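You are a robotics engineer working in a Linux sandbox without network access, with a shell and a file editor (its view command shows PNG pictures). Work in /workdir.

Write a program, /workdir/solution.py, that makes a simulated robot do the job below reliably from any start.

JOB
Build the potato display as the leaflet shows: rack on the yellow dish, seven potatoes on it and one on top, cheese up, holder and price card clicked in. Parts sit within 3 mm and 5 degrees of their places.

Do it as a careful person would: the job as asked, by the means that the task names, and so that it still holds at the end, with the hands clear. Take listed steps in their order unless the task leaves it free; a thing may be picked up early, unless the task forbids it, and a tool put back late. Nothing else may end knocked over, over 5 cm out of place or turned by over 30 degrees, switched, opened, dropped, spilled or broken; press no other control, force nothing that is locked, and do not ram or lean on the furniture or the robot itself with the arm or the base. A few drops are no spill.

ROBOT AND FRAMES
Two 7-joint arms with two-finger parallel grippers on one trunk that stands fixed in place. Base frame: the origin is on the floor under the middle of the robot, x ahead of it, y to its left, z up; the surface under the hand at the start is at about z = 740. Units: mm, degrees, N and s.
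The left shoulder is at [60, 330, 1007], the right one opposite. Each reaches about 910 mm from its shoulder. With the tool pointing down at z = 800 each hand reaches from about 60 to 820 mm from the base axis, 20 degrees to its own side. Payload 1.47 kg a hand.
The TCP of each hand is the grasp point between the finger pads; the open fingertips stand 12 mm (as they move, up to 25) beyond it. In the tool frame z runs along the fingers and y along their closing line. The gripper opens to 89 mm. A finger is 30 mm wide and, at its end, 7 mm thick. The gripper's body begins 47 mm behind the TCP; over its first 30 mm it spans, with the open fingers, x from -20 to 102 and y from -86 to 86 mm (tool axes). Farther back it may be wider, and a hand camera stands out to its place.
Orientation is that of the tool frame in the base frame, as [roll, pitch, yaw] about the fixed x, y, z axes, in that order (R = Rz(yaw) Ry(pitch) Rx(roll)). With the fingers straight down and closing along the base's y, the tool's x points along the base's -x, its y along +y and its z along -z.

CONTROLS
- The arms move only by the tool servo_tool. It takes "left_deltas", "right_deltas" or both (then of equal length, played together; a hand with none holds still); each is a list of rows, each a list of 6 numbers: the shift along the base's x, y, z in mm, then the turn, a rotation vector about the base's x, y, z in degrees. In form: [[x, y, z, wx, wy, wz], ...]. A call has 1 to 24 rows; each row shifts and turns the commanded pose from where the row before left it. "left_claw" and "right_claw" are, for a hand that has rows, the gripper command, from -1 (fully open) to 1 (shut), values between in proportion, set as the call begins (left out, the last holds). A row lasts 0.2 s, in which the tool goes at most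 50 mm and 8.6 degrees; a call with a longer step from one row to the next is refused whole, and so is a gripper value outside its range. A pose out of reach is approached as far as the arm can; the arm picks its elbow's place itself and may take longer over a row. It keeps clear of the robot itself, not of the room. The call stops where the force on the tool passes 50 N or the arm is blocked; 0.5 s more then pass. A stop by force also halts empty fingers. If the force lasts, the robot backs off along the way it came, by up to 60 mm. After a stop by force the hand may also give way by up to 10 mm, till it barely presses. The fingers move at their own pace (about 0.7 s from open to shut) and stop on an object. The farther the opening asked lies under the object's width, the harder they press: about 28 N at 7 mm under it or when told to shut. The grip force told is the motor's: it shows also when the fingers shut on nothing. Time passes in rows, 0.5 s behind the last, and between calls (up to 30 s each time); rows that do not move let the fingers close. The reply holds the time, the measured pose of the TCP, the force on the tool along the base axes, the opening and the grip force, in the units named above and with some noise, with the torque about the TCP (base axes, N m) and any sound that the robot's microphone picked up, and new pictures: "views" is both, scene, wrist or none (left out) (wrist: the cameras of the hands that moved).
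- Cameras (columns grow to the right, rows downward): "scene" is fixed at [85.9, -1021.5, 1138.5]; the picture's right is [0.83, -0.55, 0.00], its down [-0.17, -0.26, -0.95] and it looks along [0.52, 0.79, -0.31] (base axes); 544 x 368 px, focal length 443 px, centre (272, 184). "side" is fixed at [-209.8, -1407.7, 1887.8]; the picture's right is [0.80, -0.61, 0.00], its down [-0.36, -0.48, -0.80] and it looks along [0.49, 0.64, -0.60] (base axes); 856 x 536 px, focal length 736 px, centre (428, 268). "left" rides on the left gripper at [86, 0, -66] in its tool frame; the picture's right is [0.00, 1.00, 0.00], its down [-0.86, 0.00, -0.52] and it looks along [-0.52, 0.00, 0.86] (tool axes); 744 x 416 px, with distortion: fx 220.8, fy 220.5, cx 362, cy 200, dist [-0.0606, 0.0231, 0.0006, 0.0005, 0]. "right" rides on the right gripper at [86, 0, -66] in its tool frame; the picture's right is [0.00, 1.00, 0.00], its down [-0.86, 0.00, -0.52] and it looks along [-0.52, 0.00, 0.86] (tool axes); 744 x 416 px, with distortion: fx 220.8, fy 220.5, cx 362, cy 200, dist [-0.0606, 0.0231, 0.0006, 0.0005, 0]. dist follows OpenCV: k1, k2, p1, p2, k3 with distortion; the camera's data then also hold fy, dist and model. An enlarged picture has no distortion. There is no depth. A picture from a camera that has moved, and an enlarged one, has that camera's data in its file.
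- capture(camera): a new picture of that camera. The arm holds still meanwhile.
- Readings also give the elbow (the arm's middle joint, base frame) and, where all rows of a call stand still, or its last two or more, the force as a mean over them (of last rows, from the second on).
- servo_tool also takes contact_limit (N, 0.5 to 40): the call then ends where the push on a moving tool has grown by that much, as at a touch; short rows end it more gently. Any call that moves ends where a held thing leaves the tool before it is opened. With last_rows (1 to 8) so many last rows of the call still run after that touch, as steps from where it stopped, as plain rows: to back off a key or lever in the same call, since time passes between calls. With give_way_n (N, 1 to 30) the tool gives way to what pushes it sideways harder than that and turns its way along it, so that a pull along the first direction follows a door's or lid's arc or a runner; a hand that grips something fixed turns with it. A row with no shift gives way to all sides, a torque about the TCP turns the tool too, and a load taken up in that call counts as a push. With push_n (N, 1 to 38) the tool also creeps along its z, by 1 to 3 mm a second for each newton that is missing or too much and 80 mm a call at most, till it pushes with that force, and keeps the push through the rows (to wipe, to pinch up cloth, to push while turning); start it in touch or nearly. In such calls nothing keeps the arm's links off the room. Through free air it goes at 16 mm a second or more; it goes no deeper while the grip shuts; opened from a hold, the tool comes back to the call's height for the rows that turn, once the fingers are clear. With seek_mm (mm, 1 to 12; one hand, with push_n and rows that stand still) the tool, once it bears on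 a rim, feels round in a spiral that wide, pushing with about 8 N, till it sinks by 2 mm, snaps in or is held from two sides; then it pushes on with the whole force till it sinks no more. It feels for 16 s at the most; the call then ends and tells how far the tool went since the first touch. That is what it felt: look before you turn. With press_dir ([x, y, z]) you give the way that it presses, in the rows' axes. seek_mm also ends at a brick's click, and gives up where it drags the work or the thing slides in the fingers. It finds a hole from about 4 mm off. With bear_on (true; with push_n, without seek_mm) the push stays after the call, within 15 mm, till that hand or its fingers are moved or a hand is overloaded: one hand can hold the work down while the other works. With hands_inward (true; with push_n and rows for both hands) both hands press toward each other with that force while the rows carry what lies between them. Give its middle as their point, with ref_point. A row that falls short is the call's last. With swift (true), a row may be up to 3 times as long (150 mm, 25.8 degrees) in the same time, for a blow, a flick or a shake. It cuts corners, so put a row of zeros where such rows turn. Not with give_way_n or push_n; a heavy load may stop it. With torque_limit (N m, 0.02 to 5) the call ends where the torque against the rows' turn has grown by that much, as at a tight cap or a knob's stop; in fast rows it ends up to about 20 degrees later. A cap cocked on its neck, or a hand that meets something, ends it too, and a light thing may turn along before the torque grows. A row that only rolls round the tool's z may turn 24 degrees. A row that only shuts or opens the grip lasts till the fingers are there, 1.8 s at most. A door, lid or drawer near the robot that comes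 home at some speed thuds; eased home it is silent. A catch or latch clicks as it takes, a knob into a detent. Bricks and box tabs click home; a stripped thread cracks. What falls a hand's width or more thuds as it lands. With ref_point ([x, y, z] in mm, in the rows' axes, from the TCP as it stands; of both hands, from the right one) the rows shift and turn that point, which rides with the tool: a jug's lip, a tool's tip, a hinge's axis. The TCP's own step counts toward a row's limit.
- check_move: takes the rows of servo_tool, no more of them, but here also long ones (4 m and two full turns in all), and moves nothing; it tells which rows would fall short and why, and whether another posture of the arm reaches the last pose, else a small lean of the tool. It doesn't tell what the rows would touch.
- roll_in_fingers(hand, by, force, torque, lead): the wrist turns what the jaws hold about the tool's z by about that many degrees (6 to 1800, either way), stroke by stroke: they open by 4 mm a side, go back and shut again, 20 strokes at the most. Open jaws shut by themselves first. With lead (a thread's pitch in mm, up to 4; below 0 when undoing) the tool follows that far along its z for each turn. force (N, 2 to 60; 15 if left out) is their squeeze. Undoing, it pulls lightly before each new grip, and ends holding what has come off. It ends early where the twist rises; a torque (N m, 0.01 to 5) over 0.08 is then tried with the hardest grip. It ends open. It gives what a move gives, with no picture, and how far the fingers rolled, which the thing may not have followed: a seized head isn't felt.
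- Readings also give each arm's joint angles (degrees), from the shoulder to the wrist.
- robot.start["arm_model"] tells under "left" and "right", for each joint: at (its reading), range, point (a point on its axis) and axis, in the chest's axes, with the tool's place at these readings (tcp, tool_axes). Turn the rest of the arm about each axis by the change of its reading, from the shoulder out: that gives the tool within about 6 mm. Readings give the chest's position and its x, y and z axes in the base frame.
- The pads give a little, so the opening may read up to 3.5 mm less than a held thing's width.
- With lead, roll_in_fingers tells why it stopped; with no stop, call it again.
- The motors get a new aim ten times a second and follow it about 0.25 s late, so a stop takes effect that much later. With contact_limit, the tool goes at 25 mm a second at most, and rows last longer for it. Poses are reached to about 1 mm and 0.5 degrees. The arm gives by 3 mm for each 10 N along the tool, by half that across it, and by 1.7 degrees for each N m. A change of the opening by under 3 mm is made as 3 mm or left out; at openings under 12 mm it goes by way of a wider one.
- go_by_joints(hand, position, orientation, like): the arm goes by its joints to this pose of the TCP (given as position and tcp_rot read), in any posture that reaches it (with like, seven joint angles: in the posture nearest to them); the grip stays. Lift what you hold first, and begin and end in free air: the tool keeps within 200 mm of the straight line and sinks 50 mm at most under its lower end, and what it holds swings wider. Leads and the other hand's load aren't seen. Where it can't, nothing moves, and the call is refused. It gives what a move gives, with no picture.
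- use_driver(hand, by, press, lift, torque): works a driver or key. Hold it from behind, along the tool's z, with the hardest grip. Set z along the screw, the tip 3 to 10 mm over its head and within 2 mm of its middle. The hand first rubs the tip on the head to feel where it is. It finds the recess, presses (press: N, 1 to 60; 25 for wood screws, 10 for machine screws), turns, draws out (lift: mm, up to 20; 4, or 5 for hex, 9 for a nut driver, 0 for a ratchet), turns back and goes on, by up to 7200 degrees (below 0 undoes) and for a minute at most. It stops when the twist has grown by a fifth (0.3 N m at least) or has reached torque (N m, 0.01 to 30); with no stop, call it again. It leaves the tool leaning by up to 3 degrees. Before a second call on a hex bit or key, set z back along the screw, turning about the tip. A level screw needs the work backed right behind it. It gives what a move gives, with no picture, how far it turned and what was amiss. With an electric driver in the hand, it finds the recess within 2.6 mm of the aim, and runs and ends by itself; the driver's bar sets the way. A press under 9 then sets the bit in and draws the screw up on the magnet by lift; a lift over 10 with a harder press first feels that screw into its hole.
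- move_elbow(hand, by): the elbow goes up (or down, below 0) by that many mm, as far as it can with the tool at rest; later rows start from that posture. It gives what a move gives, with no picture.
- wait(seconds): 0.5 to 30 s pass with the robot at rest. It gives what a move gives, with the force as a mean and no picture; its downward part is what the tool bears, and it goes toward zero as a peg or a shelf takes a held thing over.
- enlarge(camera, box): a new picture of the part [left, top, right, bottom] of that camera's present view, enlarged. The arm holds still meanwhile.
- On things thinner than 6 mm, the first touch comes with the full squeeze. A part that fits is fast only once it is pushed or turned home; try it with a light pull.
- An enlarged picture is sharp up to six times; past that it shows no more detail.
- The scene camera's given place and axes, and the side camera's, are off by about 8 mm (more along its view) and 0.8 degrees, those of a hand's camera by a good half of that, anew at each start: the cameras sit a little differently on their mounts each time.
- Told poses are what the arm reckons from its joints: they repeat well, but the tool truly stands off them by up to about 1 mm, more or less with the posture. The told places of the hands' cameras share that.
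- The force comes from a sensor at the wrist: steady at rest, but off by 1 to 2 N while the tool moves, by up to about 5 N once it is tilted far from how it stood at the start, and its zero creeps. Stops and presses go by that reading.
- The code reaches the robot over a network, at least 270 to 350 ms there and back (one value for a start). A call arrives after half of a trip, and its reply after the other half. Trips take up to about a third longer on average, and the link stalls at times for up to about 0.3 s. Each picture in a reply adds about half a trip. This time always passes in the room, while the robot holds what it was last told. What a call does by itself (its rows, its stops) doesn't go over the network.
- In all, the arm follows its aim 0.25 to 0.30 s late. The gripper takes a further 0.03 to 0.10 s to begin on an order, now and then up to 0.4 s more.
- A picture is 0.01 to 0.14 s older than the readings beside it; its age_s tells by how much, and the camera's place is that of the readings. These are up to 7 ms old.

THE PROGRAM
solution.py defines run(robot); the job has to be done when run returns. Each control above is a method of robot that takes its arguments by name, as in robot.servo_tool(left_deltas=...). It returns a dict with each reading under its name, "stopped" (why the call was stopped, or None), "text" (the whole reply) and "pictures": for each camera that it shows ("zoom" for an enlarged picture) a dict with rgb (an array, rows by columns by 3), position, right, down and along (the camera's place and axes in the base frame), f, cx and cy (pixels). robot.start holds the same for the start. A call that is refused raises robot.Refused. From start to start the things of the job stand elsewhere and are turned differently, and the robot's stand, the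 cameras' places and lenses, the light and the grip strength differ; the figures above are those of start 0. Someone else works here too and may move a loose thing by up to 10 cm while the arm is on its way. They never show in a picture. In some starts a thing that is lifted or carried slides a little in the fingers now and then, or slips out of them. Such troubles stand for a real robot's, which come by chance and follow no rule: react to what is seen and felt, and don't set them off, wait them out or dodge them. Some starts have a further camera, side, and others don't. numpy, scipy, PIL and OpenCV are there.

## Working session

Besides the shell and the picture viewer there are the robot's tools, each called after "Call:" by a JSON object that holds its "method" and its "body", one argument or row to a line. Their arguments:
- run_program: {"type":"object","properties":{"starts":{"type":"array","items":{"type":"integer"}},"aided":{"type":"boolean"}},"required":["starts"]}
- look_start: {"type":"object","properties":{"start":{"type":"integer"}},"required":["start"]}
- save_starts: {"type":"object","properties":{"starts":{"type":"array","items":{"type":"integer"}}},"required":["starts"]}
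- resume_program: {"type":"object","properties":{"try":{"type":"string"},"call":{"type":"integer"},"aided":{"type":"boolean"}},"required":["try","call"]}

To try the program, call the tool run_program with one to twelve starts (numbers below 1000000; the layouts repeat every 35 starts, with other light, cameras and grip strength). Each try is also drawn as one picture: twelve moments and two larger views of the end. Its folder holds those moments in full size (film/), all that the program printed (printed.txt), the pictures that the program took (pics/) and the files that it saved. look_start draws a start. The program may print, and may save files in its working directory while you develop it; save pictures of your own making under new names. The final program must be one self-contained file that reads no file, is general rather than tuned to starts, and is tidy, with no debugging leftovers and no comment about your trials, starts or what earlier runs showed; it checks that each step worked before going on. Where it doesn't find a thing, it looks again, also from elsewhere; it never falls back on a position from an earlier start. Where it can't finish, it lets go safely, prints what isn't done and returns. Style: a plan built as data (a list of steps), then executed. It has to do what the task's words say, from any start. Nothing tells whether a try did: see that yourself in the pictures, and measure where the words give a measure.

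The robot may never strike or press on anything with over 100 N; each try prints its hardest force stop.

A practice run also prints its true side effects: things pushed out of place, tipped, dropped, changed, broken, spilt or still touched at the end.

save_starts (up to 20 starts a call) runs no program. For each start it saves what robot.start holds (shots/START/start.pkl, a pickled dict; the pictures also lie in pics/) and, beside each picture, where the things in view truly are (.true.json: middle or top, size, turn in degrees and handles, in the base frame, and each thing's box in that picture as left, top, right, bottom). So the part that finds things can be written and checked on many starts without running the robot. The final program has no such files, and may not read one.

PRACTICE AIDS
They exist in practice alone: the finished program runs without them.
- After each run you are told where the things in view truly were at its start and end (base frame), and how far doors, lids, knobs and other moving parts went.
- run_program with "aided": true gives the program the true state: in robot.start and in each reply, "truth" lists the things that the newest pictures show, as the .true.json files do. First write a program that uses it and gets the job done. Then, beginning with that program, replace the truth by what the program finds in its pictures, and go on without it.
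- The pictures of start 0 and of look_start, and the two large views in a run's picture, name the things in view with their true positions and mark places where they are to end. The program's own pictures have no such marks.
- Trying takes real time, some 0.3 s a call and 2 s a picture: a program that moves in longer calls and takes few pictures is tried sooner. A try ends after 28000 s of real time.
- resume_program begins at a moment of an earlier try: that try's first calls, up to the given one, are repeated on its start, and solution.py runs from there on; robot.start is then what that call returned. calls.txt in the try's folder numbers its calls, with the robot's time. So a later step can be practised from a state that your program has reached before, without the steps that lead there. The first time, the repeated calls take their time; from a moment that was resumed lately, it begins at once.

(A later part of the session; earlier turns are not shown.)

```bash
cd /workdir/dev; cat p0_head.py p1_geom.py p2_potato.py p3_calib.py p3_edges.py
```

```text
"""Builds the potato display: rack on the dish, seven potatoes and one on top, holder and price card clicked in.

Everything is measured with the hand cameras, by fitting the parts' shapes to enlarged pictures. The right hand builds;
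the left one hands over potatoes that lie too far off and watches the card go in. PLAN, at the end, lists the steps.
Poses are 4 x 4 matrices in the base frame; lengths are in millimetres, angles in degrees.
"""
import collections
import contextlib
import itertools

import cv2
import numpy as np
from numpy.linalg import inv, norm
from scipy.ndimage import gaussian_filter1d
from scipy.optimize import least_squares
from scipy.spatial import cKDTree
from scipy.spatial.transform import Rotation

# The herb specks on a potato's cheese, in the axes that the potato has on the leaflet.
SPECKS = np.array([
    (-29.10, -10.43, 1.13), (-26.98, 4.61, -0.56), (-26.58, 1.42, -0.73), (-25.06, 10.02, -0.39),
    (-23.79, -14.21, -0.33), (-22.75, 10.89, -1.10), (-19.91, 16.21, 0.17), (-19.79, -10.53, -1.53),
    (-17.23, 1.25, -0.74), (-15.44, -18.29, -0.93), (-14.97, 5.33, -0.46), (-12.78, 13.59, -1.05),
    (-11.20, -21.28, 0.15), (-11.20, 17.04, 0.01), (-10.70, 3.22, -0.03), (-6.97, 11.25, -0.71),
    (-6.20, 7.87, 0.52), (-5.82, -12.51, -0.35), (-5.22, 12.42, -0.90), (-4.94, -7.53, 0.06),
    (-4.85, 10.79, -0.65), (-2.39, 18.46, -0.55), (-0.99, 16.00, -1.09), (-0.22, 13.31, -0.98),
    (3.14, -12.67, 0.07), (5.49, 18.26, -0.58), (6.74, -20.35, 0.75), (8.40, -6.05, 0.48),
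    (10.96, 1.68, 0.94), (11.10, -1.01, 0.80), (11.66, -9.02, 0.01), (13.59, 11.51, -0.50),
    (15.22, -5.07, 0.64), (15.99, 2.47, 0.85), (18.25, 7.62, 0.10), (18.57, -6.66, 0.48),
    (20.98, -9.88, 1.74), (23.60, -6.00, 1.64), (27.82, 0.50, 1.50),
])

POTATO_GRIP, POTATO_HALF, POTATO_Z = (-0.7, -1.6, -5), (33.5, 26.5), 784.5

# Where the leaflet puts each potato's cheese, in the rack's axes (y toward the holder's socket).
PLACES = {
    'back right': (48, 70, 40.5), 'back left': (-48, 70, 40.5),
    'right': (77, 0, 40.5), 'middle': (0, 0, 40.5), 'left': (-77, 0, 40.5),
    'front right': (48, -70, 40.5), 'front left': (-48, -70, 40.5),
    'top': (0, 0, 80.5),
}

# The parts' shapes in their own axes (a box is its lowest and highest corner), and their heights on the table.
TABLE_MIDDLE, TABLE_HALF, TABLE_Z = (600, -200), (420, 660), 740
DISH_HALF, SQUARENESS, RIM_Z = 135, 3.2, 811
RACK_HALF, PITCH, RACK_Z = 117.5, 235 / 19, 760
SOCKET = np.array([0, 108, 24])
BLOCK, BLOCK_Z = ((-115, -22, -28), (115, 22, 0)), 768
BAR = (-48.5, -4.5, 115), (48.5, 4.5, 131)
BAR_FRONT = (-48.5, -4.5, 115), (48.5, -4.2, 131)
STEM = (-6, -1.5, 0), (6, 1.5, 115)
CARD = (-45, -1, 0), (45, 1, 70)

# The arms: shoulders, the wrist joint's offset beside and behind the TCP, and how far that joint goes from the shoulder.
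SHOULDERS = {'left': (60, 330, 1007), 'right': (60, -330, 1007)}
WRIST = (76, 247)
REACH, EASY_REACH = 630, 555
LEVEL_POSTURE = (-103, 21, 0, 126, 48, 115, 113)
OPEN, HOOK_REACH = 88.7, 112
CAMERA_CORNERS = [(102, -25, -47), (102, 25, -47)]

# Balls (x, y, z, radius) that cover the hand and what it has to keep clear of.
HAND_BALLS = [(0, 55, -55, 32), (0, -55, -55, 32), (0, 0, -70, 40), (86, 0, -66, 25), (-35, 0, -115, 32),
              (0, 0, -150, 42), (0, 0, -200, 42), (0, 0, -260, 45)]
RACK_BALLS = [(117, 0, 15, 22), (-117, 0, 15, 22), (0, 108, 15, 12)]
SIGN_BALLS = [(x, 108, z, 8) for x in (-45, 0, 45) for z in (120, 155, 185)]
BLOCK_BALLS = [(x, 0, -22, 25) for x in range(-100, 101, 25)] + [(x, 0, 33, 18) for x in (28, 58, 88)]

# Where the cameras look from: over the table (with the hand's tilt), for the tray, and from the tray's middle.
VIEWPOINTS = [((600, -380, 1220), 26), ((680, -400, 1200), 15), ((580, -540, 1160), 10), ((620, -200, 1200), 20)]
LOOKOUTS = [(540, 150, 1130), (600, 60, 1100), (480, 260, 1130)]
TRAY_VIEWS = [(-45, 0, 430), (-170, -90, 400), (-130, 90, 400)]

# Facing, tilt, distance and sidestep of the views of one potato that calibrate a camera.
CALIBRATION_VIEWS = [(-80, 0, 150, 0), (0, 20, 190, 90), (0, 20, 280, 0), (0, 20, 190, -90), (80, 0, 150, 0)]

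# Spots that are searched for room: for a potato (from the tray's middle), the holder, and a hand at the table's edge.
FREE_SPOTS = [*itertools.product((-88, -44, 0), (-75, -37, 0, 37)),
              *itertools.product((-215, -265), (-60, -20, -100, 20, -140, 60))]
OPEN_GROUND = list(itertools.product(range(400, 601, 40), (-590, -540, -640)))
FREE_EDGE, EDGE_VIEW = (230, -635), (300, -635, 1020)

AXES = ('x', 'y', 'z', 'roll', 'pitch', 'yaw')
FLAT, UPRIGHT = ('x', 'y', 'yaw'), ('x', 'z', 'pitch')
ATTEMPTS = 6


# ---------------------------------------------------------------- geometry

def turn(axis, degrees):
    return cv2.Rodrigues(np.radians(degrees) * np.eye(3)['xyz'.index(axis)])[0]


def frame(axes=np.eye(3), origin=(0, 0, 0)):
    pose = np.eye(4)
    pose[:3, :3], pose[:3, 3] = axes, origin
    return pose


def level(x, y, z, yaw=0):
    """An upright pose."""
    return frame(turn('z', yaw), (x, y, z))


def twist(values):
    """The pose given by three shifts and a rotation vector."""
    return frame(Rotation.from_rotvec(values[3:], degrees=True).as_matrix(), values[:3])


def shifted(pose, x=0, y=0, z=0):
    """The pose moved along the base's axes."""
    return level(x, y, z) @ pose


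def apply(pose, points):
    return np.asarray(points, float) @ pose[:3, :3].T + pose[:3, 3]


def placed(pose, balls):
    """Balls (rows of x, y, z and radius) that are given in a pose's axes, in the base frame."""
    balls = np.array(balls, float)
    return np.c_[apply(pose, balls[:, :3]), balls[:, 3]]


def wrap(angle, period=360):
    return (angle + period / 2) % period - period / 2


def yaw_of(pose):
    return np.degrees(np.arctan2(pose[1, 0] - pose[0, 1], pose[0, 0] + pose[1, 1]))


def tilt_of(pose):
    return np.degrees(np.arccos(np.clip(pose[2, 2], -1, 1)))


def upright(pose, z=None):
    return level(pose[0, 3], pose[1, 3], pose[2, 3] if z is None else z, yaw_of(pose))


def apart(a, b):
    """Level distance between two poses."""
    return norm(a[:2, 3] - b[:2, 3])


def angle_between(a, b):
    return np.degrees(Rotation.from_matrix(a[:3, :3].T @ b[:3, :3]).magnitude())


def line(start, end, count):
    return np.linspace(start, end, count)


class View:
    """A picture and the place of its camera."""

    def __init__(self, picture, mount=np.eye(4)):
        self.rgb = np.asarray(picture['rgb'])[..., :3].astype(np.float32)
        axes = np.array([picture['right'], picture['down'], picture['along']], float).T
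        self.told = frame(Rotation.from_matrix(axes).as_matrix(), picture['position'])
        self.pose = self.told @ mount
        self.focal = np.array([picture['f'], picture.get('fy') or picture['f']], float)
        self.centre = np.array([picture['cx'], picture['cy']], float) - 0.5
        self.lens = np.zeros(5) if picture.get('dist') is None else np.array(picture['dist'], float)

    def project(self, points, camera=None):
        local = apply(inv(self.pose if camera is None else camera), points)
        depth = np.maximum(local[..., 2], 1e-3)
        x, y = np.clip(local[..., 0] / depth, -9, 9), np.clip(local[..., 1] / depth, -9, 9)
        k1, k2, p1, p2, k3 = self.lens
        r2 = x * x + y * y
        gain = 1 + r2 * (k1 + r2 * (k2 + r2 * k3))
        bent = [x * gain + 2 * p1 * x * y + p2 * (r2 + 2 * x * x), y * gain + p1 * (r2 + 2 * y * y) + 2 * p2 * x * y]
        return np.stack(bent, -1) * self.focal + self.centre

    def rays(self, pixels):
        plain = ((np.asarray(pixels, float) - self.centre) / self.focal).reshape(-1, 1, 2)
        plain = cv2.undistortPointsIter(plain, np.eye(3), self.lens, None, None, (3, 30, 1e-8))
        return np.c_[plain.reshape(-1, 2), np.ones(len(plain))] @ self.pose[:3, :3].T

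    def on_plane(self, rays, plane):
        """Where rays from the camera meet the x-y plane of a pose, in that pose's axes."""
        eye, rays = apply(inv(plane), self.pose[:3, 3]), rays @ plane[:3, :3]
        return eye[:2] - rays[:, :2] * eye[2] / rays[:, 2:]

    def scale(self, point):
        """Pixels to the millimetre at a point."""
        return self.focal[0] / max(apply(inv(self.pose), point)[2], 20)

    def sample(self, image, points):
        """The image's values at a 2-D array of points; NaN outside the picture."""
        pixels = np.clip(self.project(points), -9, 9999).astype(np.float32)
        return cv2.remap(image.astype(np.float32), pixels, None, cv2.INTER_LINEAR, borderValue=(np.nan,) * 4)

    def plan(self, image, plane, half, step):
        """The image redrawn on a plane: rows along its x, columns along its y."""
        x, y = (np.arange(-h, h + step / 2, step) for h in half)
        grid = np.stack([*np.meshgrid(x, y, indexing='ij'), np.zeros((len(x), len(y)))], -1)
        return self.sample(image, apply(plane, grid))


# ---------------------------------------------------------------- seeing potatoes

def find_specks(view, scale):
    """Pixel positions of the dark green specks on cheese; overexposed cheese looks greener than it is."""
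    image = cv2.GaussianBlur(view.rgb, (0, 0), max(0.6, 0.16 * scale)) + 4
    size = max(int(4.5 * scale) | 1, 5)
    disc = cv2.getStructuringElement(cv2.MORPH_ELLIPSE, (size, size))
    red, green = (cv2.morphologyEx(image[..., k], cv2.MORPH_CLOSE, disc) for k in (0, 1))
    blue = cv2.blur(image[..., 2], (size, size))
    dark, greenish = 1 - image[..., 0] / red, np.interp(red, (240, 258), (0.9, 0.78)) * green / red
    mask = (dark > 0.24) & (image[..., 1] / image[..., 0] > greenish) & (blue < 0.72 * red) & (red > 45)
    count, labels, stats, _ = cv2.connectedComponentsWithStats(mask.astype(np.uint8))
    label, weight = labels[mask], dark[mask] - 0.15
    total = np.bincount(label, weight, count) + 1e-9
    centres = np.c_[np.bincount(label, weight * columns, count), np.bincount(label, weight * rows, count)]
    area = stats[:, cv2.CC_STAT_AREA] / scale ** 2
    return (centres / total[:, None])[(area > 0.25) & (area < 20) & (total > 1e-6)]


def vote_shift(view, rays, guess, radius):
    """The shift in the guess's plane that puts most of the pattern on specks, and its votes."""
    bins = 2 * int(radius) + 1
    cells = np.rint(view.on_plane(rays, guess)[:, None] - SPECKS[:, :2]).reshape(-1, 2) + bins // 2
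    cells = cells[((cells >= 0) & (cells < bins)).all(1)].astype(int)
    votes = np.bincount(cells @ (bins, 1), minlength=bins ** 2).reshape(bins, bins).astype(np.float32)
    votes = cv2.GaussianBlur(votes, (0, 0), 0.8, borderType=cv2.BORDER_CONSTANT)
    x, y = np.unravel_index(votes.argmax(), votes.shape)
    return votes.max(), shifted(guess, *guess[:3, :2] @ (x - bins // 2, y - bins // 2))


def match_specks(view, pixels, pose, scale):
    """Refines a potato's pose; returns it with the pattern's points and the pixels matched to them."""
    tree = cKDTree(pixels)
    for gate in (2.5, 1.8, 1.2, 0.8, 0.5, 0.4):
        distance, nearest = tree.query(view.project(apply(pose, SPECKS)))
        points, seen = SPECKS[distance < gate * scale], pixels[nearest[distance < gate * scale]]
        if len(points) < 8:
            break

        def misfit(change):
            error = (view.project(apply(pose @ twist(change), points)) - seen).ravel() / scale
            return np.r_[error, change * 0.02]

        pose = pose @ twist(least_squares(misfit, np.zeros(6), loss='cauchy', f_scale=gate / 3, max_nfev=8).x)
    return pose, points, seen


def see_potato(view, guesses, radius):
    """The pose of the potato near one of the guesses (or None), and the matches that it rests on.

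    The guesses come in batches, the likeliest first; a batch is only tried while no good match is found."""
    best, scale = (None, [], None), None
    for batch in guesses:
        if scale is None:
            scale = view.scale(batch[0][:3, 3])
            pixels = find_specks(view, scale)
        if len(pixels) < 14:
            break
        rays = view.rays(pixels)
        for _, start in sorted((vote_shift(view, rays, guess, radius) for guess in batch), key=lambda v: -v[0])[:10]:
            best = max(best, match_specks(view, pixels, start, scale), key=lambda match: len(match[1]))
            if len(best[1]) >= 26:
                return best
    return best if len(best[1]) >= 17 else (None, None, None)


def any_way_round(pose):
    return [pose @ level(0, 0, 0, yaw) for yaw in range(0, 360, 4)]


def tipped(blob, tilt, headings):
    """Guesses for a potato that has tipped by that much, its cheese looking one of those ways."""
    middle = blob[:3, 3] - (0, 0, 20)
    return [guess for heading in headings
            for guess in any_way_round(frame(turn('z', heading) @ turn('y', tilt), middle) @ level(0, 0, 20))]


def any_way_up(pose):
    """Batches of guesses for a potato whose cheese shows from above."""
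    yield any_way_round(pose)
    for tilt in (41, 22, 60):
        yield tipped(pose, tilt, range(0, 360, 20))


def leaning(pose):
    """Guesses for a potato that may have turned a little in the fingers."""
    return nearby(pose, roll=(8, 8), pitch=(18, 6), yaw=(10, 5))


def spot_potatoes(view, height):
    """Rough poses of yellow or brown things as thick as a potato whose tops lie at that height."""
    cast = np.median(view.rgb / (view.rgb.mean(-1, keepdims=True) + 1), (0, 1))
    red, green, blue = np.moveaxis(view.rgb / cast, -1, 0)
    tint = (np.min([red, 1.6 * green, 1.5 * red - 0.5 * green], 0) - blue) / (red + 110)
    mask = cv2.GaussianBlur(np.nan_to_num(table_map(view, tint, height - 12, 2)), (0, 0), 1.5) > 0.13
    mask = cv2.morphologyEx(mask.astype(np.uint8), cv2.MORPH_CLOSE, (np.hypot(*stencil_axes(8, 2)) < 9).astype(np.uint8))
    depth = cv2.GaussianBlur(2 * cv2.distanceTransform(mask, cv2.DIST_L2, 5), (0, 0), 2)
    return [level(*table_point(row, column, 2), height) for value, row, column in peaks(depth, 60, 23) if value > 11]


def see_face_down(view, blob):
    """A potato that shows only its skin, as four poses that each lean a little another way; or none."""
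    angle = np.radians(np.arange(0, 360, 6))
    rim = outline(loop(np.c_[np.c_[np.cos(angle), np.sin(angle)] * POTATO_HALF, 0 * angle]), 50)
    guesses = nearby(shifted(blob, z=-28), x=(12, 3), y=(12, 3), yaw=(90, 10))
    pose = see_outline([(view, rim, woodiness)], guesses, FLAT, gap=3, least=0.12)
    return [] if pose is None else [pose @ level(0, 0, 7, yaw) @ frame(turn('y', 175)) for yaw in (90, 270, 0, 180)]


def find_tray(blobs):
    """The middle of the three rows of potatoes among yellow things, or None."""
    if len(blobs) < 6:
        return None
    middles = np.array([blob[:3, 3] - (x, y, 0) for blob in blobs for x in (-97, 0, 97) for y in (-84, 0, 84)])
    votes = norm(middles[:, None] - middles, axis=-1) < 22
    best = votes[votes.sum(1).argmax()]
    return level(*middles[best].mean(0)) if best.sum() >= 6 else None


def solve_mount(sightings, potato):
    """The camera's offset on its mount that agrees with all sightings of a potato, and the misfit left.

    The pictures tell the potato's height least well, so the given one is kept unless they speak against it.
    """
    def misfit(change, stiffness):
        mount, pose = twist(change[:6]), potato @ twist(change[6:])
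        errors = [(view.project(apply(pose, points), view.told @ mount) - seen) / view.scale(potato[:3, 3])
                  for view, points, seen in sightings]
        return np.r_[np.concatenate(errors).ravel(), change[:3] * 0.05, change[3:6] * 0.5, change[8] * stiffness]

    free, kept = (least_squares(misfit, np.zeros(12), args=(stiffness,)) for stiffness in (0, 3))
    return twist((kept if abs(free.x[8]) < 3.5 else free).x[:6]), np.sqrt(np.mean(free.fun ** 2))


# ---------------------------------------------------------------- fitting outlines to pictures

def outline(segments, spacing):
    """Points along straight segments, each with the direction of its segment."""
    rows = []
    for start, end in np.array(segments, float):
        count = max(1, round(norm(end - start) / spacing))
        rows += [[*(start + (end - start) * (k + 0.5) / count), *(end - start) / norm(end - start)] for k in range(count)]
    return np.array(rows)


def loop(corners):
    return list(zip(corners, np.roll(corners, -1, 0)))


def wire_response(profiles):
    """High where a profile crosses something thin, be it lighter or darker than its ground."""
    ground = np.median(profiles, 1, keepdims=True)
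    return gaussian_filter1d(norm(profiles - ground, axis=-1), 2.5, axis=1)


def whiteness(rgb):
    return rgb[..., 2]


def lightness(rgb):
    return 100 * np.log(rgb[..., 2] + 20)


def woodiness(rgb):
    return 200 * (rgb[..., 0] - rgb[..., 2]) / (rgb[..., 0] + rgb[..., 2] + 30)


def greyness(rgb):
    return -woodiness(rgb)


def blackness(view, part=0.45):
    """A quality that is highest on all that is as dark as the holder's bar, so that the slot in it makes no edge."""
    floor = part * np.median(view.rgb.max(-1))
    return lambda rgb: -60 * np.log(np.maximum(rgb.max(-1), floor))


def likeness(view, plane, half):
    """A quality that is highest at the colour that a patch of a plane has between its print and shadows."""
    colour = np.percentile(np.nan_to_num(view.plan(view.rgb, plane, half, 2)).reshape(-1, 3), 80, 0)
    return lambda rgb: -60 * norm(np.log((rgb + 20) / (colour + 20)), axis=-1)


def trace(view, pose, model, response, reach):
    """Looks across each point of a model for its line; returns those that are found, with pixel and normal."""
    points, along = apply(pose, model[:, :3]), model[:, 3:6] @ pose[:3, :3].T
    across = np.cross(points - view.pose[:3, 3], along)
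    across /= norm(across, axis=1, keepdims=True)
    step = max(0.25, reach / 16)
    offsets = np.arange(-16, 17) * step
    strip = points[:, None] + offsets[:, None] * across[:, None]
    profiles = np.mean([view.sample(view.rgb, strip + slide * along[:, None]) for slide in (-2, -1, 0, 1, 2)], 0)
    inside = np.isfinite(profiles).all((1, 2))
    strength = response(np.nan_to_num(profiles))
    best = (strength * np.exp(-0.5 * (offsets / reach) ** 2))[:, 1:-1].argmax(1) + 1
    before, peak, after = (strength[np.arange(len(best)), best + k] for k in (-1, 0, 1))
    offset = offsets[best] + step * np.clip((before - after) / np.minimum(2 * (before + after - 2 * peak), -1e-6), -1, 1)
    found = inside & (peak > 5) & (np.abs(offset) < 1.1 * reach)
    pixels = view.project(points + offset[:, None] * across)
    tangent = view.project(points + offset[:, None] * across + along) - pixels
    normal = tangent[:, ::-1] * (1, -1) / (norm(tangent, axis=1, keepdims=True) + 1e-9)
    size = np.abs(((view.project(points + across) - view.project(points)) * normal).sum(1)) + 1e-9
    return model[found, :3], pixels[found], (normal / size[:, None])[found], inside.sum()


def fit_outline(looks, pose, reaches, free):
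    """Fits a pose to looks (a view, a model and a response each); returns it with the share of the models that agrees."""
    free, share = [AXES.index(axis) for axis in free], 0
    for reach in reaches:
        traces = [(view, *trace(view, pose, model, response, reach)) for view, model, response in looks]

        def moved(change):
            values = np.zeros(6)
            values[free] = change
            return pose @ twist(values)

        def misfit(change):
            trial = moved(change)
            return np.concatenate([((view.project(apply(trial, points)) - pixels) * normal).sum(1)
                                   for view, points, pixels, normal, _ in traces] + [change * 0.05])

        fit = least_squares(misfit, np.zeros(len(free)), loss='cauchy', f_scale=reach / 4, max_nfev=12)
        pose = moved(fit.x)
        share = (np.abs(fit.fun[:-len(free)]) < 0.7).sum() / max(20, sum(t[-1] for t in traces))
    return pose, share


def drop_of(quality):
    return lambda profiles: -4 * gaussian_filter1d(quality(profiles), 1.5, axis=1, order=1)


def see_outline(looks, guesses, free, gap=2, least=0.5, tries=1):
    """The pose near one of the guesses at which each look's quality drops across its model's outline, or None."""
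    score = 0
    for view, model, quality in looks:
        points = np.array([apply(guess, model[:, :3]) for guess in guesses])
        across = np.cross(points - view.pose[:3, 3], np.array([model[:, 3:] @ guess[:3, :3].T for guess in guesses]))
        across *= gap / norm(across, axis=-1, keepdims=True)
        image = cv2.GaussianBlur(quality(view.rgb), (0, 0), max(0.6, 0.5 * gap * view.scale(points[0].mean(0))))
        score += np.nansum(np.clip(view.sample(image, points - across) - view.sample(image, points + across), -25, 25), 1)
    looks = [(view, model, drop_of(quality)) for view, model, quality in looks]
    for start in (guesses[k] for k in np.argsort(-score)[:tries]):
        pose, share = fit_outline(looks, start, (2 * gap, max(gap, 2), 2, 2), free)
        if share > least and apart(pose, start) < 6 * gap:
            return pose
    return None


def nearby(pose, **ranges):
    """Poses round one, in steps along or about its own axes; each range is a span and a step."""
    steps = [np.arange(-span, span + 1e-6, step) for span, step in (ranges.get(axis, (0, 1)) for axis in AXES)]
    return [pose @ twist(values) for values in itertools.product(*steps)]


def peaks(score, count, gap):
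    """The highest cells of a map, no two closer than the gap."""
    score, found = np.nan_to_num(score, nan=-np.inf), []
    rows, columns = np.indices(score.shape)
    for _ in range(count):
        row, column = np.unravel_index(score.argmax(), score.shape)
        found.append((score[row, column], row, column))
        score[np.hypot(rows - row, columns - column) < gap] = -np.inf
    return found


def stand_out(image, inner, outer):
    """How far an image's mean under one stencil exceeds its mean under another, for each place."""
    known = np.isfinite(image).astype(np.float32)
    means = []
    for stencil in (inner, outer):
        stencil = stencil.astype(np.float32) / stencil.sum()
        total, cover = (cv2.filter2D(layer, -1, stencil, borderType=cv2.BORDER_CONSTANT)
                        for layer in (np.nan_to_num(image), known))
        means.append(np.where(cover > 0.5, total / np.maximum(cover, 0.5), np.nan))
    return means[0] - means[1]


def stencil_axes(radius, step, yaw=0):
    x, y = np.mgrid[-(radius // step):radius // step + 1, -(radius // step):radius // step + 1] * step
    cos, sin = np.cos(np.radians(yaw)), np.sin(np.radians(yaw))
    return x * cos + y * sin, y * cos - x * sin


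def table_map(view, image, height, step):
    """An image redrawn on a level plane over the work table."""
    return view.plan(image, level(*TABLE_MIDDLE, height), TABLE_HALF, step)


def table_point(row, column, step):
    return np.array(TABLE_MIDDLE) - TABLE_HALF + step * np.array([row, column])
```

```bash
cd /workdir/dev; cat p4_rack.py p4_sign.py; sed -n 120,400p dbg.py | grep -n "seen" 
```

```text
# ---------------------------------------------------------------- seeing the dish and the rack

def dish_model():
    angle = np.radians(np.arange(0, 360, 3.0))
    radius = DISH_HALF / (np.abs(np.cos(angle)) ** SQUARENESS + np.abs(np.sin(angle)) ** SQUARENESS) ** (1 / SQUARENESS)
    return outline(loop(np.c_[radius * np.cos(angle), radius * np.sin(angle), 0 * angle]), 50)


def rack_model():
    """The middle of each piece of wire between two crossings, the frame's straight parts included."""
    wires, cells = (np.arange(20) - 9.5) * PITCH, (np.arange(19) - 9) * PITCH
    pieces = [(a, b) for a in wires for b in cells if abs(a) + abs(b) < 18 * PITCH]
    return np.array([(a, b, 0.8 * (abs(a) < 110), 0, 1, 0) for a, b in pieces]
                    + [(b, a, -0.8 * (abs(a) < 110), 1, 0, 0) for a, b in pieces])


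DISH, RACK = dish_model(), rack_model()
RACK_REAR = RACK[(RACK[:, 1] > 75) & (np.abs(RACK[:, 0]) > 28)]


def beyond_rim(dish, points):
    """About how far outside the dish's rim each point lies."""
    local = np.abs(apply(inv(dish), points)[..., :2])
    return (local ** SQUARENESS).sum(-1) ** (1 / SQUARENESS) - DISH_HALF


def spot_dish(view):
    """Rough poses of large white things in a wide picture, likeliest first."""
    radius = np.hypot(*stencil_axes(200, 8))
    score = stand_out(table_map(view, whiteness(view.rgb), RIM_Z, 8), radius < 125, (radius > 160) & (radius < 200))
    return [level(*table_point(row, column, 8), RIM_Z, -90) for value, row, column in peaks(score, 3, 20) if value > 15]


def see_dish(view, guess):
    """The pose of the dish's rim near a guess, its y axis pointing away from the robot, or None."""
    guesses = nearby(guess, x=(24, 4), y=(24, 4), yaw=(40, 10))
    pose = see_outline([(view, DISH, whiteness)], guesses, FLAT + ('z',), gap=4, tries=10)
    if pose is None or abs(pose[2, 3] - RIM_Z) > 6:
        return None
    return level(*pose[:3, 3], yaw_of(guess) + wrap(yaw_of(pose) - yaw_of(guess), 90))


def dish_still_at(view, dish):
    """Whether the stretch of rim that shows beside a rack held over it lies where it did."""
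    eye = eye_in(view, dish)
    arc = DISH[(DISH[:, 0] * np.sign(eye[0]) > 127) & (DISH[:, 1] * np.sign(eye[1]) > -40), :3]
    inside, outside = (view.sample(whiteness(view.rgb), apply(dish, arc[:, None] * parts[:, None]))
                       for parts in (np.linspace(0.96, 0.995, 8), np.linspace(1.035, 1.1, 8)))
    return np.mean(inside.max(1) > 1.08 * outside.max(1)) > 0.6


def wiriness(view, point):
    """High on thin grey things; NaN on and beside black and coloured things."""
    scale = view.scale(point)
    image = cv2.GaussianBlur(view.rgb, (0, 0), max(0.6, 0.45 * scale))
    ground = cv2.medianBlur(np.clip(image, 0, 255).astype(np.uint8), max(5, int(7 * scale) | 1)).astype(np.float32)
    detail = cv2.GaussianBlur(norm(image - ground, axis=-1), (0, 0), max(0.5, 0.5 * scale))
    plain = (ground.max(-1) > 45) & (ground.min(-1) > 0.55 * ground.max(-1))
    plain = cv2.erode(plain.astype(np.uint8), np.ones((5, 5)))
    return np.where(plain, np.tanh(detail / (6 + 0.06 * ground.mean(-1))), np.nan)


def spot_rack(view, height):
    """Rough poses of wiry squares at a height, likeliest first; at the table's height white things don't count."""
    wires = table_map(view, np.nan_to_num(wiriness(view, (*TABLE_MIDDLE, height))), height, 2)
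    grey = cv2.GaussianBlur(table_map(view, view.rgb.mean(-1), height, 2), (5, 5), 2)
    white = (grey > 1.25 * np.nanmedian(grey)) & (height < RIM_Z)
    wires = cv2.GaussianBlur(wires * ~white, (3, 3), 2)[::3, ::3]
    scores = []
    for yaw in range(0, 90, 6):
        side = np.abs(stencil_axes(204, 6, yaw)).max(0)
        scores.append(np.nan_to_num(stand_out(wires, side < 118, (side > 126) & (side < 146)), nan=-1))
    return [level(*table_point(row, column, 6), height, 6 * np.argmax(scores, 0)[row, column])
            for value, row, column in peaks(np.max(scores, 0), 3, 25) if value > 0.05]


def grid_contrast(view, wires, poses, model):
    """For each pose and piece of wire, how much more wiry the picture is on it than beside it."""
    gaps = model[:, :3] + PITCH / 2 * model[:, [4, 3, 5]] * np.sign(model[:, :3])
    on, off = (view.sample(wires, np.array([apply(pose, points) for pose in poses])) for points in (model[:, :3], gaps))
    return on - off


def see_rack(view, guesses, free=AXES, count_cells=True, model=RACK):
    """The pose of the rack near one of the guesses, or None."""
    wires = wiriness(view, guesses[0][:3, 3])
    pose = guesses[np.nansum(grid_contrast(view, wires, guesses, model[::3]), 1).argmax()]
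    visible = model[np.isfinite(view.sample(wires, apply(pose, model[None, :, :3]))[0])]
    if len(visible) < 30:
        return None
    pose = fit_outline([(view, visible, wire_response)], pose, (4, 3), free)[0]
    if count_cells:
        poses = [pose @ level(x * PITCH, y * PITCH, 0) for x in (0, -1, 1) for y in (0, -1, 1)]
        contrast = grid_contrast(view, wires, poses, RACK)
        usual = np.nansum(contrast[0]) / max(1, np.isfinite(contrast[0]).sum())
        pose = poses[np.nansum(contrast - 0.5 * usual, 1).argmax()]
    pose, share = fit_outline([(view, visible, wire_response)], pose, (3, 2), free)
    return pose if share > 0.4 else None


def rack_way_round(view, pose):
    """Of the rack's four quarter turns the one that has the socket and the sharp corner where they are seen."""
    wires = np.nan_to_num(wiriness(view, pose[:3, 3]))
    grey = cv2.GaussianBlur(view.rgb.mean(-1), (0, 0), 0.7)
    corner = np.r_[line((-117.5, -117.5, 0), (-117.5, -112, 0), 5), line((-117.5, -117.5, 0), (-112, -117.5, 0), 5)]
    mouth = SOCKET + line((-4, 0, -2), (4, 0, -2), 5)
    lips = np.r_[mouth + (0, 4.3, 2), mouth + (0, -4.3, 2)]
    darkest, lightest = cv2.erode(grey, np.ones((3, 3))), cv2.dilate(grey, np.ones((3, 3)))
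    turns = [pose @ level(0, 0, 0, yaw) for yaw in (0, 90, 180, 270)]

    def mean(image, points):
        values = view.sample(image, np.array([apply(turned, points) for turned in turns]))
        return np.nan_to_num(values, nan=float(np.median(image))).mean(1)

    score = mean(wires, corner) + 1.5 * (1 - mean(darkest, mouth) / mean(lightest, lips))
    return turns[score.argmax()] if score.max() - np.sort(score)[-2] > 0.25 else None


def see_lying_rack(view, guess):
    pose = see_rack(view, nearby(guess, x=(18, 2), y=(18, 2), yaw=(6, 1.5)), free=FLAT)
    return None if pose is None else rack_way_round(view, pose)


# ---------------------------------------------------------------- seeing the block, the holder and the card

HOLDER_STAND, CARD_STAND = level(-57.5, 0, -22), level(57.5, 0, -22)
HOLDER_LYING = frame(turn('x', -88.5)) @ level(0, 0, -123)
CARD_LYING = frame(turn('x', -90)) @ level(0, 0, -35, 180)
CARD_FACE = frame(turn('x', 90), (0, 0, 32))
CARD_CORNERS = np.array([(-45, 35, 0), (45, 35, 0), (45, -35, 0), (-45, -35, 0)], float)


def silhouette(box, eye, spacing=4):
    """The outline of a box (lowest and highest corner) as seen from a point; the box lies on the same side all round."""
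    box, edges = np.array(box, float), []
    for axis, side in itertools.product(range(3), (0, 1)):
        if (eye[axis] - box[side, axis]) * (2 * side - 1) > 0:
            corners = [np.roll((side, u, v), axis) for u, v in ((0, 0), (1, 0), (1, 1), (0, 1))][::2 * side - 1]
            edges += loop(np.array([box[corner, range(3)] for corner in corners]))
    pairs = [(tuple(a), tuple(b)) for a, b in edges]
    return outline([(a, b) for a, b in pairs if (b, a) not in pairs], spacing)


def hidden(points, box, eye):
    """Which points lie behind a box as seen from a point."""
    with np.errstate(divide='ignore'):
        cuts = (np.array(box, float)[:, None] - eye) / (points[:, :3] - eye)
    enter, leave = cuts.min(0).max(1), cuts.max(0).min(1)
    return (enter < leave) & (enter < 1)


def eye_in(view, pose):
    return apply(inv(pose), view.pose[:3, 3])


def block_model(view, pose):
    return silhouette(BLOCK, eye_in(view, pose), 6)


def bar_model(view, pose, lowest=0, box=BAR):
    """The bar's outline above a height; its short ends, which tell where it lies lengthwise, count threefold."""
    edges = silhouette(box, eye_in(view, pose), 3)
    return np.repeat(edges, np.where(np.abs(edges[:, 3]) < 0.5, 3, 1) * (edges[:, 2] >= lowest), 0)


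def tip_model(view, pose):
    edges = silhouette(STEM, eye_in(view, pose), 1)
    return edges[edges[:, 2] < 4]


def holder_model(view, pose, lowest, box=BAR):
    """The bar's outline, and that of the stem above a height, which runs the other way as the stem is the lighter."""
    eye = eye_in(view, pose)
    bar, stem = bar_model(view, pose, 0, box), silhouette(STEM, eye, 2.5)
    stem = stem[(stem[:, 2] >= lowest) & (stem[:, 2] < STEM[1][2] - 2) & ~hidden(stem, BAR, eye)]
    return np.r_[bar * (1, 1, 1, -1, -1, -1), stem]


def card_model(view, pose, lowest):
    edges = silhouette(CARD, eye_in(view, pose), 3)
    return edges[edges[:, 2] >= lowest]


def see_card_at_bar(view, holder, guesses, heights):
    """The pose of a card in the plane of the holder's bar, going by its edges between two heights; or None."""
    likely = guesses[len(guesses) // 2]
    corners = view.project(apply(holder, list(itertools.product(*zip(*BAR)))))
    cv2.fillConvexPoly(view.rgb, cv2.convexHull(corners.astype(np.int32)), (np.nan,) * 3)
    edges = card_model(view, likely, heights[0])
    look = view, edges[edges[:, 2] < heights[1]], likeness(view, likely @ CARD_FACE, (32, 12))
    return see_outline([look], guesses, UPRIGHT, least=0.6)


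def spot_block(view):
    """Rough poses of wooden oblongs of the block's size, likeliest first."""
    wood, yaws, scores = table_map(view, np.clip(woodiness(view.rgb), 0, 70), BLOCK_Z - 7, 4), range(-174, 1, 6), []
    for yaw in yaws:
        x, y = np.abs(stencil_axes(160, 4, yaw)) - np.reshape(BLOCK[1][:2], (2, 1, 1))
        inner, outer = (x < -5) & (y < -4), (x < 35) & (y < 34) & ((x > 9) | (y > 14))
        scores.append(np.nan_to_num(stand_out(wood, inner, outer), nan=-1))
    return [level(*table_point(row, column, 4), BLOCK_Z, yaws[np.argmax(scores, 0)[row, column]])
            for value, row, column in peaks(np.max(scores, 0), 8, 30) if value > 12]


def beyond_block(block, points):
    """Level distance of points from the block."""
    return norm(np.maximum(np.abs(apply(inv(block), points)[..., :2]) - BLOCK[1][:2], 0), axis=-1)


def see_block(view, guess):
    guesses = nearby(guess, x=(28, 4), y=(28, 4), yaw=(12, 3))
    return see_outline([(view, block_model(view, guess), woodiness)], guesses, FLAT, gap=3, least=0.4)


def see_standing_holder(view, block):
    guess = block @ HOLDER_STAND
    guesses = nearby(guess, x=(6, 1.5), y=(6, 1.5), yaw=(8, 4))
    return see_outline([(view, holder_model(view, guess, 26), lightness)], guesses, FLAT)


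def see_set_holder(view, seat):
    """The holder near its seat, going by the black top of its bar; or None."""
    looks, light = [(view, bar_model(view, seat, BAR[1][2]), blackness(view))], view.rgb.max(-1)
    holder = see_outline(looks, nearby(seat, x=(4, 2), y=(8, 2), z=(12, 3)), FLAT + ('z',))
    top = view.plan(light, (seat if holder is None else holder) @ level(0, 0, BAR[1][2]), (40, 2), 1)
    return holder if np.median(top) < 0.6 * np.median(light) else None


def see_standing_card(view, block):
    """The card as it stands in its slot, square or askew; or None."""
    guess = block @ CARD_STAND
    looks = [(view, card_model(view, guess, 26), lightness)]
    card = see_outline(looks, nearby(guess, x=(6, 1.5), y=(6, 1.5), yaw=(8, 4)), FLAT, least=0.7)
    if card is None:
        guesses = nearby(guess @ level(0, 0, 50), x=(36, 3), z=(15, 3), pitch=(30, 6))
        card = see_outline(looks, [pose @ level(0, 0, -35) for pose in guesses], ('y',) + UPRIGHT, least=0.7)
    wood, face = (np.median(view.plan(woodiness(view.rgb), plane, (30, 12), 2)) for plane in (
        block @ HOLDER_STAND @ level(0, 0, 22), (guess if card is None else card) @ frame(turn('x', 90), (0, 0, 50))))
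    return card if face < wood / 2 else None


# ---------------------------------------------------------------- seeing a fallen holder or card

def spot_holder(view):
    """Rough poses of black oblongs of the size of the holder's bar."""
    light = table_map(view, view.rgb.max(-1), TABLE_Z + 5, 2).T
    dark = (light < 0.5 * np.nanmedian(light)).astype(np.uint8)
    contours = cv2.findContours(dark, cv2.RETR_LIST, cv2.CHAIN_APPROX_SIMPLE)[0]
    return [level(*table_point(*middle, 2), TABLE_Z + 5, angle + 90 * np.argmax(size))
            for middle, size, angle in map(cv2.minAreaRect, contours) if 38 < max(size) < 60 and 3 < min(size) < 16]


def see_lying_holder(view, guess, block):
    """The pose of the bar of a fallen holder: z leaves its upper face, and y runs from the tip to the bar."""
    eye, black, stances = view.pose[:3, 3], blackness(view, 0.28), [(0, 0)]
    if beyond_block(block, guess[:3, 3]) < 130:
        stances += [(0, -16), (0, -32), (0, -46), (0, -58), (14, 6), (28, 0), (28, 16), (45, 25)]
    for (rise, slope), yaw in itertools.product(stances, (0, 180)):
        start = shifted(guess, *(eye - guess[:3, 3]) * rise / (eye[2] - guess[2, 3])) @ twist((0, 0, 0, 0, 0, yaw))
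        lying = twist((0, 0, 0, slope, 0, 0)) @ HOLDER_LYING
        edges = holder_model(view, start @ lying, 40)
        looks = [(view, edges[edges[:, 2] < 113], lightness), (view, bar_model(view, start @ lying), black)]
        guesses = [pose @ lying for pose in nearby(start, x=(12, 3), y=(12, 3), yaw=(12, 3))]
        holder = see_outline(looks, guesses, AXES, least=0.82)
        if holder is not None:
            return holder @ inv(HOLDER_LYING)
    return None


def card_poses(view, hull):
    """Ways that a card may lie to show as a convex outline, each after its misfit: flat, or as its corners tell."""
    middle, size, angle = cv2.minAreaRect(view.on_plane(view.rays(hull), level(0, 0, TABLE_Z + 2)).astype(np.float32))
    yield norm(np.sort(size) - (70, 90)) / 6, level(*middle, TABLE_Z + 2, angle + 90 * np.argmax(size))
    corners = cv2.approxPolyDP(hull, 0.04 * cv2.arcLength(hull, True), True)
    for points in (CARD_CORNERS, np.roll(CARD_CORNERS, 1, 0)) if len(corners) == 4 else ():
        plain = (view.rays(corners) @ view.pose[:3, :3])[:, :2].copy()
        _, turns, shifts, errors = cv2.solvePnPGeneric(points, plain, np.eye(3), None, flags=cv2.SOLVEPNP_IPPE)
        for spin, shift, error in zip(turns, shifts, errors.ravel()):
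            pose = view.pose @ frame(cv2.Rodrigues(spin)[0], shift.ravel())
            yield error * norm(shift) + 20 * abs(apply(pose, points)[:, 2].min() - TABLE_Z) / norm(shift), pose


def may_lie(card, block):
    """Whether a card can rest so: about flat, or leaning on the block."""
    return tilt_of(card) < (55 if beyond_block(block, card[:3, 3]) < 55 else 15)


def spot_cards(view, block):
    """Rough poses of light things of the card's size that rest on the table or the block, best fit first."""
    light, fits = cv2.GaussianBlur(lightness(view.rgb), (0, 0), 1), []
    for rise in (12, 24, 36, 48):
        mask = cv2.morphologyEx((light > np.median(light) + rise).astype(np.uint8), cv2.MORPH_CLOSE, np.ones((5, 5)))
        hulls = map(cv2.convexHull, cv2.findContours(mask, cv2.RETR_LIST, cv2.CHAIN_APPROX_SIMPLE)[0])
        fits += [fit for hull in hulls if cv2.contourArea(hull) > 200 for fit in card_poses(view, hull)]
    return [pose for misfit, pose in sorted(fits, key=lambda fit: fit[0]) if misfit < 4 and may_lie(pose, block)]


def see_lying_card(view, guess, block):
    """The pose of the middle of a fallen card: z leaves its upper face, and y runs toward its title."""
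    for start in [pose @ CARD_LYING for pose in spot_cards(view, block) if apart(pose, guess) < 90][:6]:
        look = view, card_model(view, start, 0), lightness
        card = see_outline([look], nearby(start, x=(4, 4), z=(4, 4)), AXES, least=0.7)
        if card is not None and may_lie(card @ inv(CARD_LYING), block):
            ends = [card @ inv(CARD_LYING) @ level(0, 0, 0, yaw) for yaw in (0, 180)]
            return min(ends, key=lambda end: view.plan(lightness(view.rgb), end @ level(0, 26, 0), (25, 3), 0.5).mean())
    return None


def see_table_edge(view):
    """A pose on the table's front edge where a level hand has room beside the robot's stand; x points inward."""
    edges = outline([((0, 50, 0), (0, -50, 0))], 3)
    guesses = nearby(level(*FREE_EDGE, TABLE_Z), x=(100, 2))
    return see_outline([(view, edges, lightness)], guesses, ('x', 'yaw'), gap=3, least=0.7)
11:_sh = Hand.seen_holding
12:def _seen(self, pose, name):
16:Hand.seen_holding = _seen
116:_rec, _depth = open('seen.pkl', 'wb'), [0]
```

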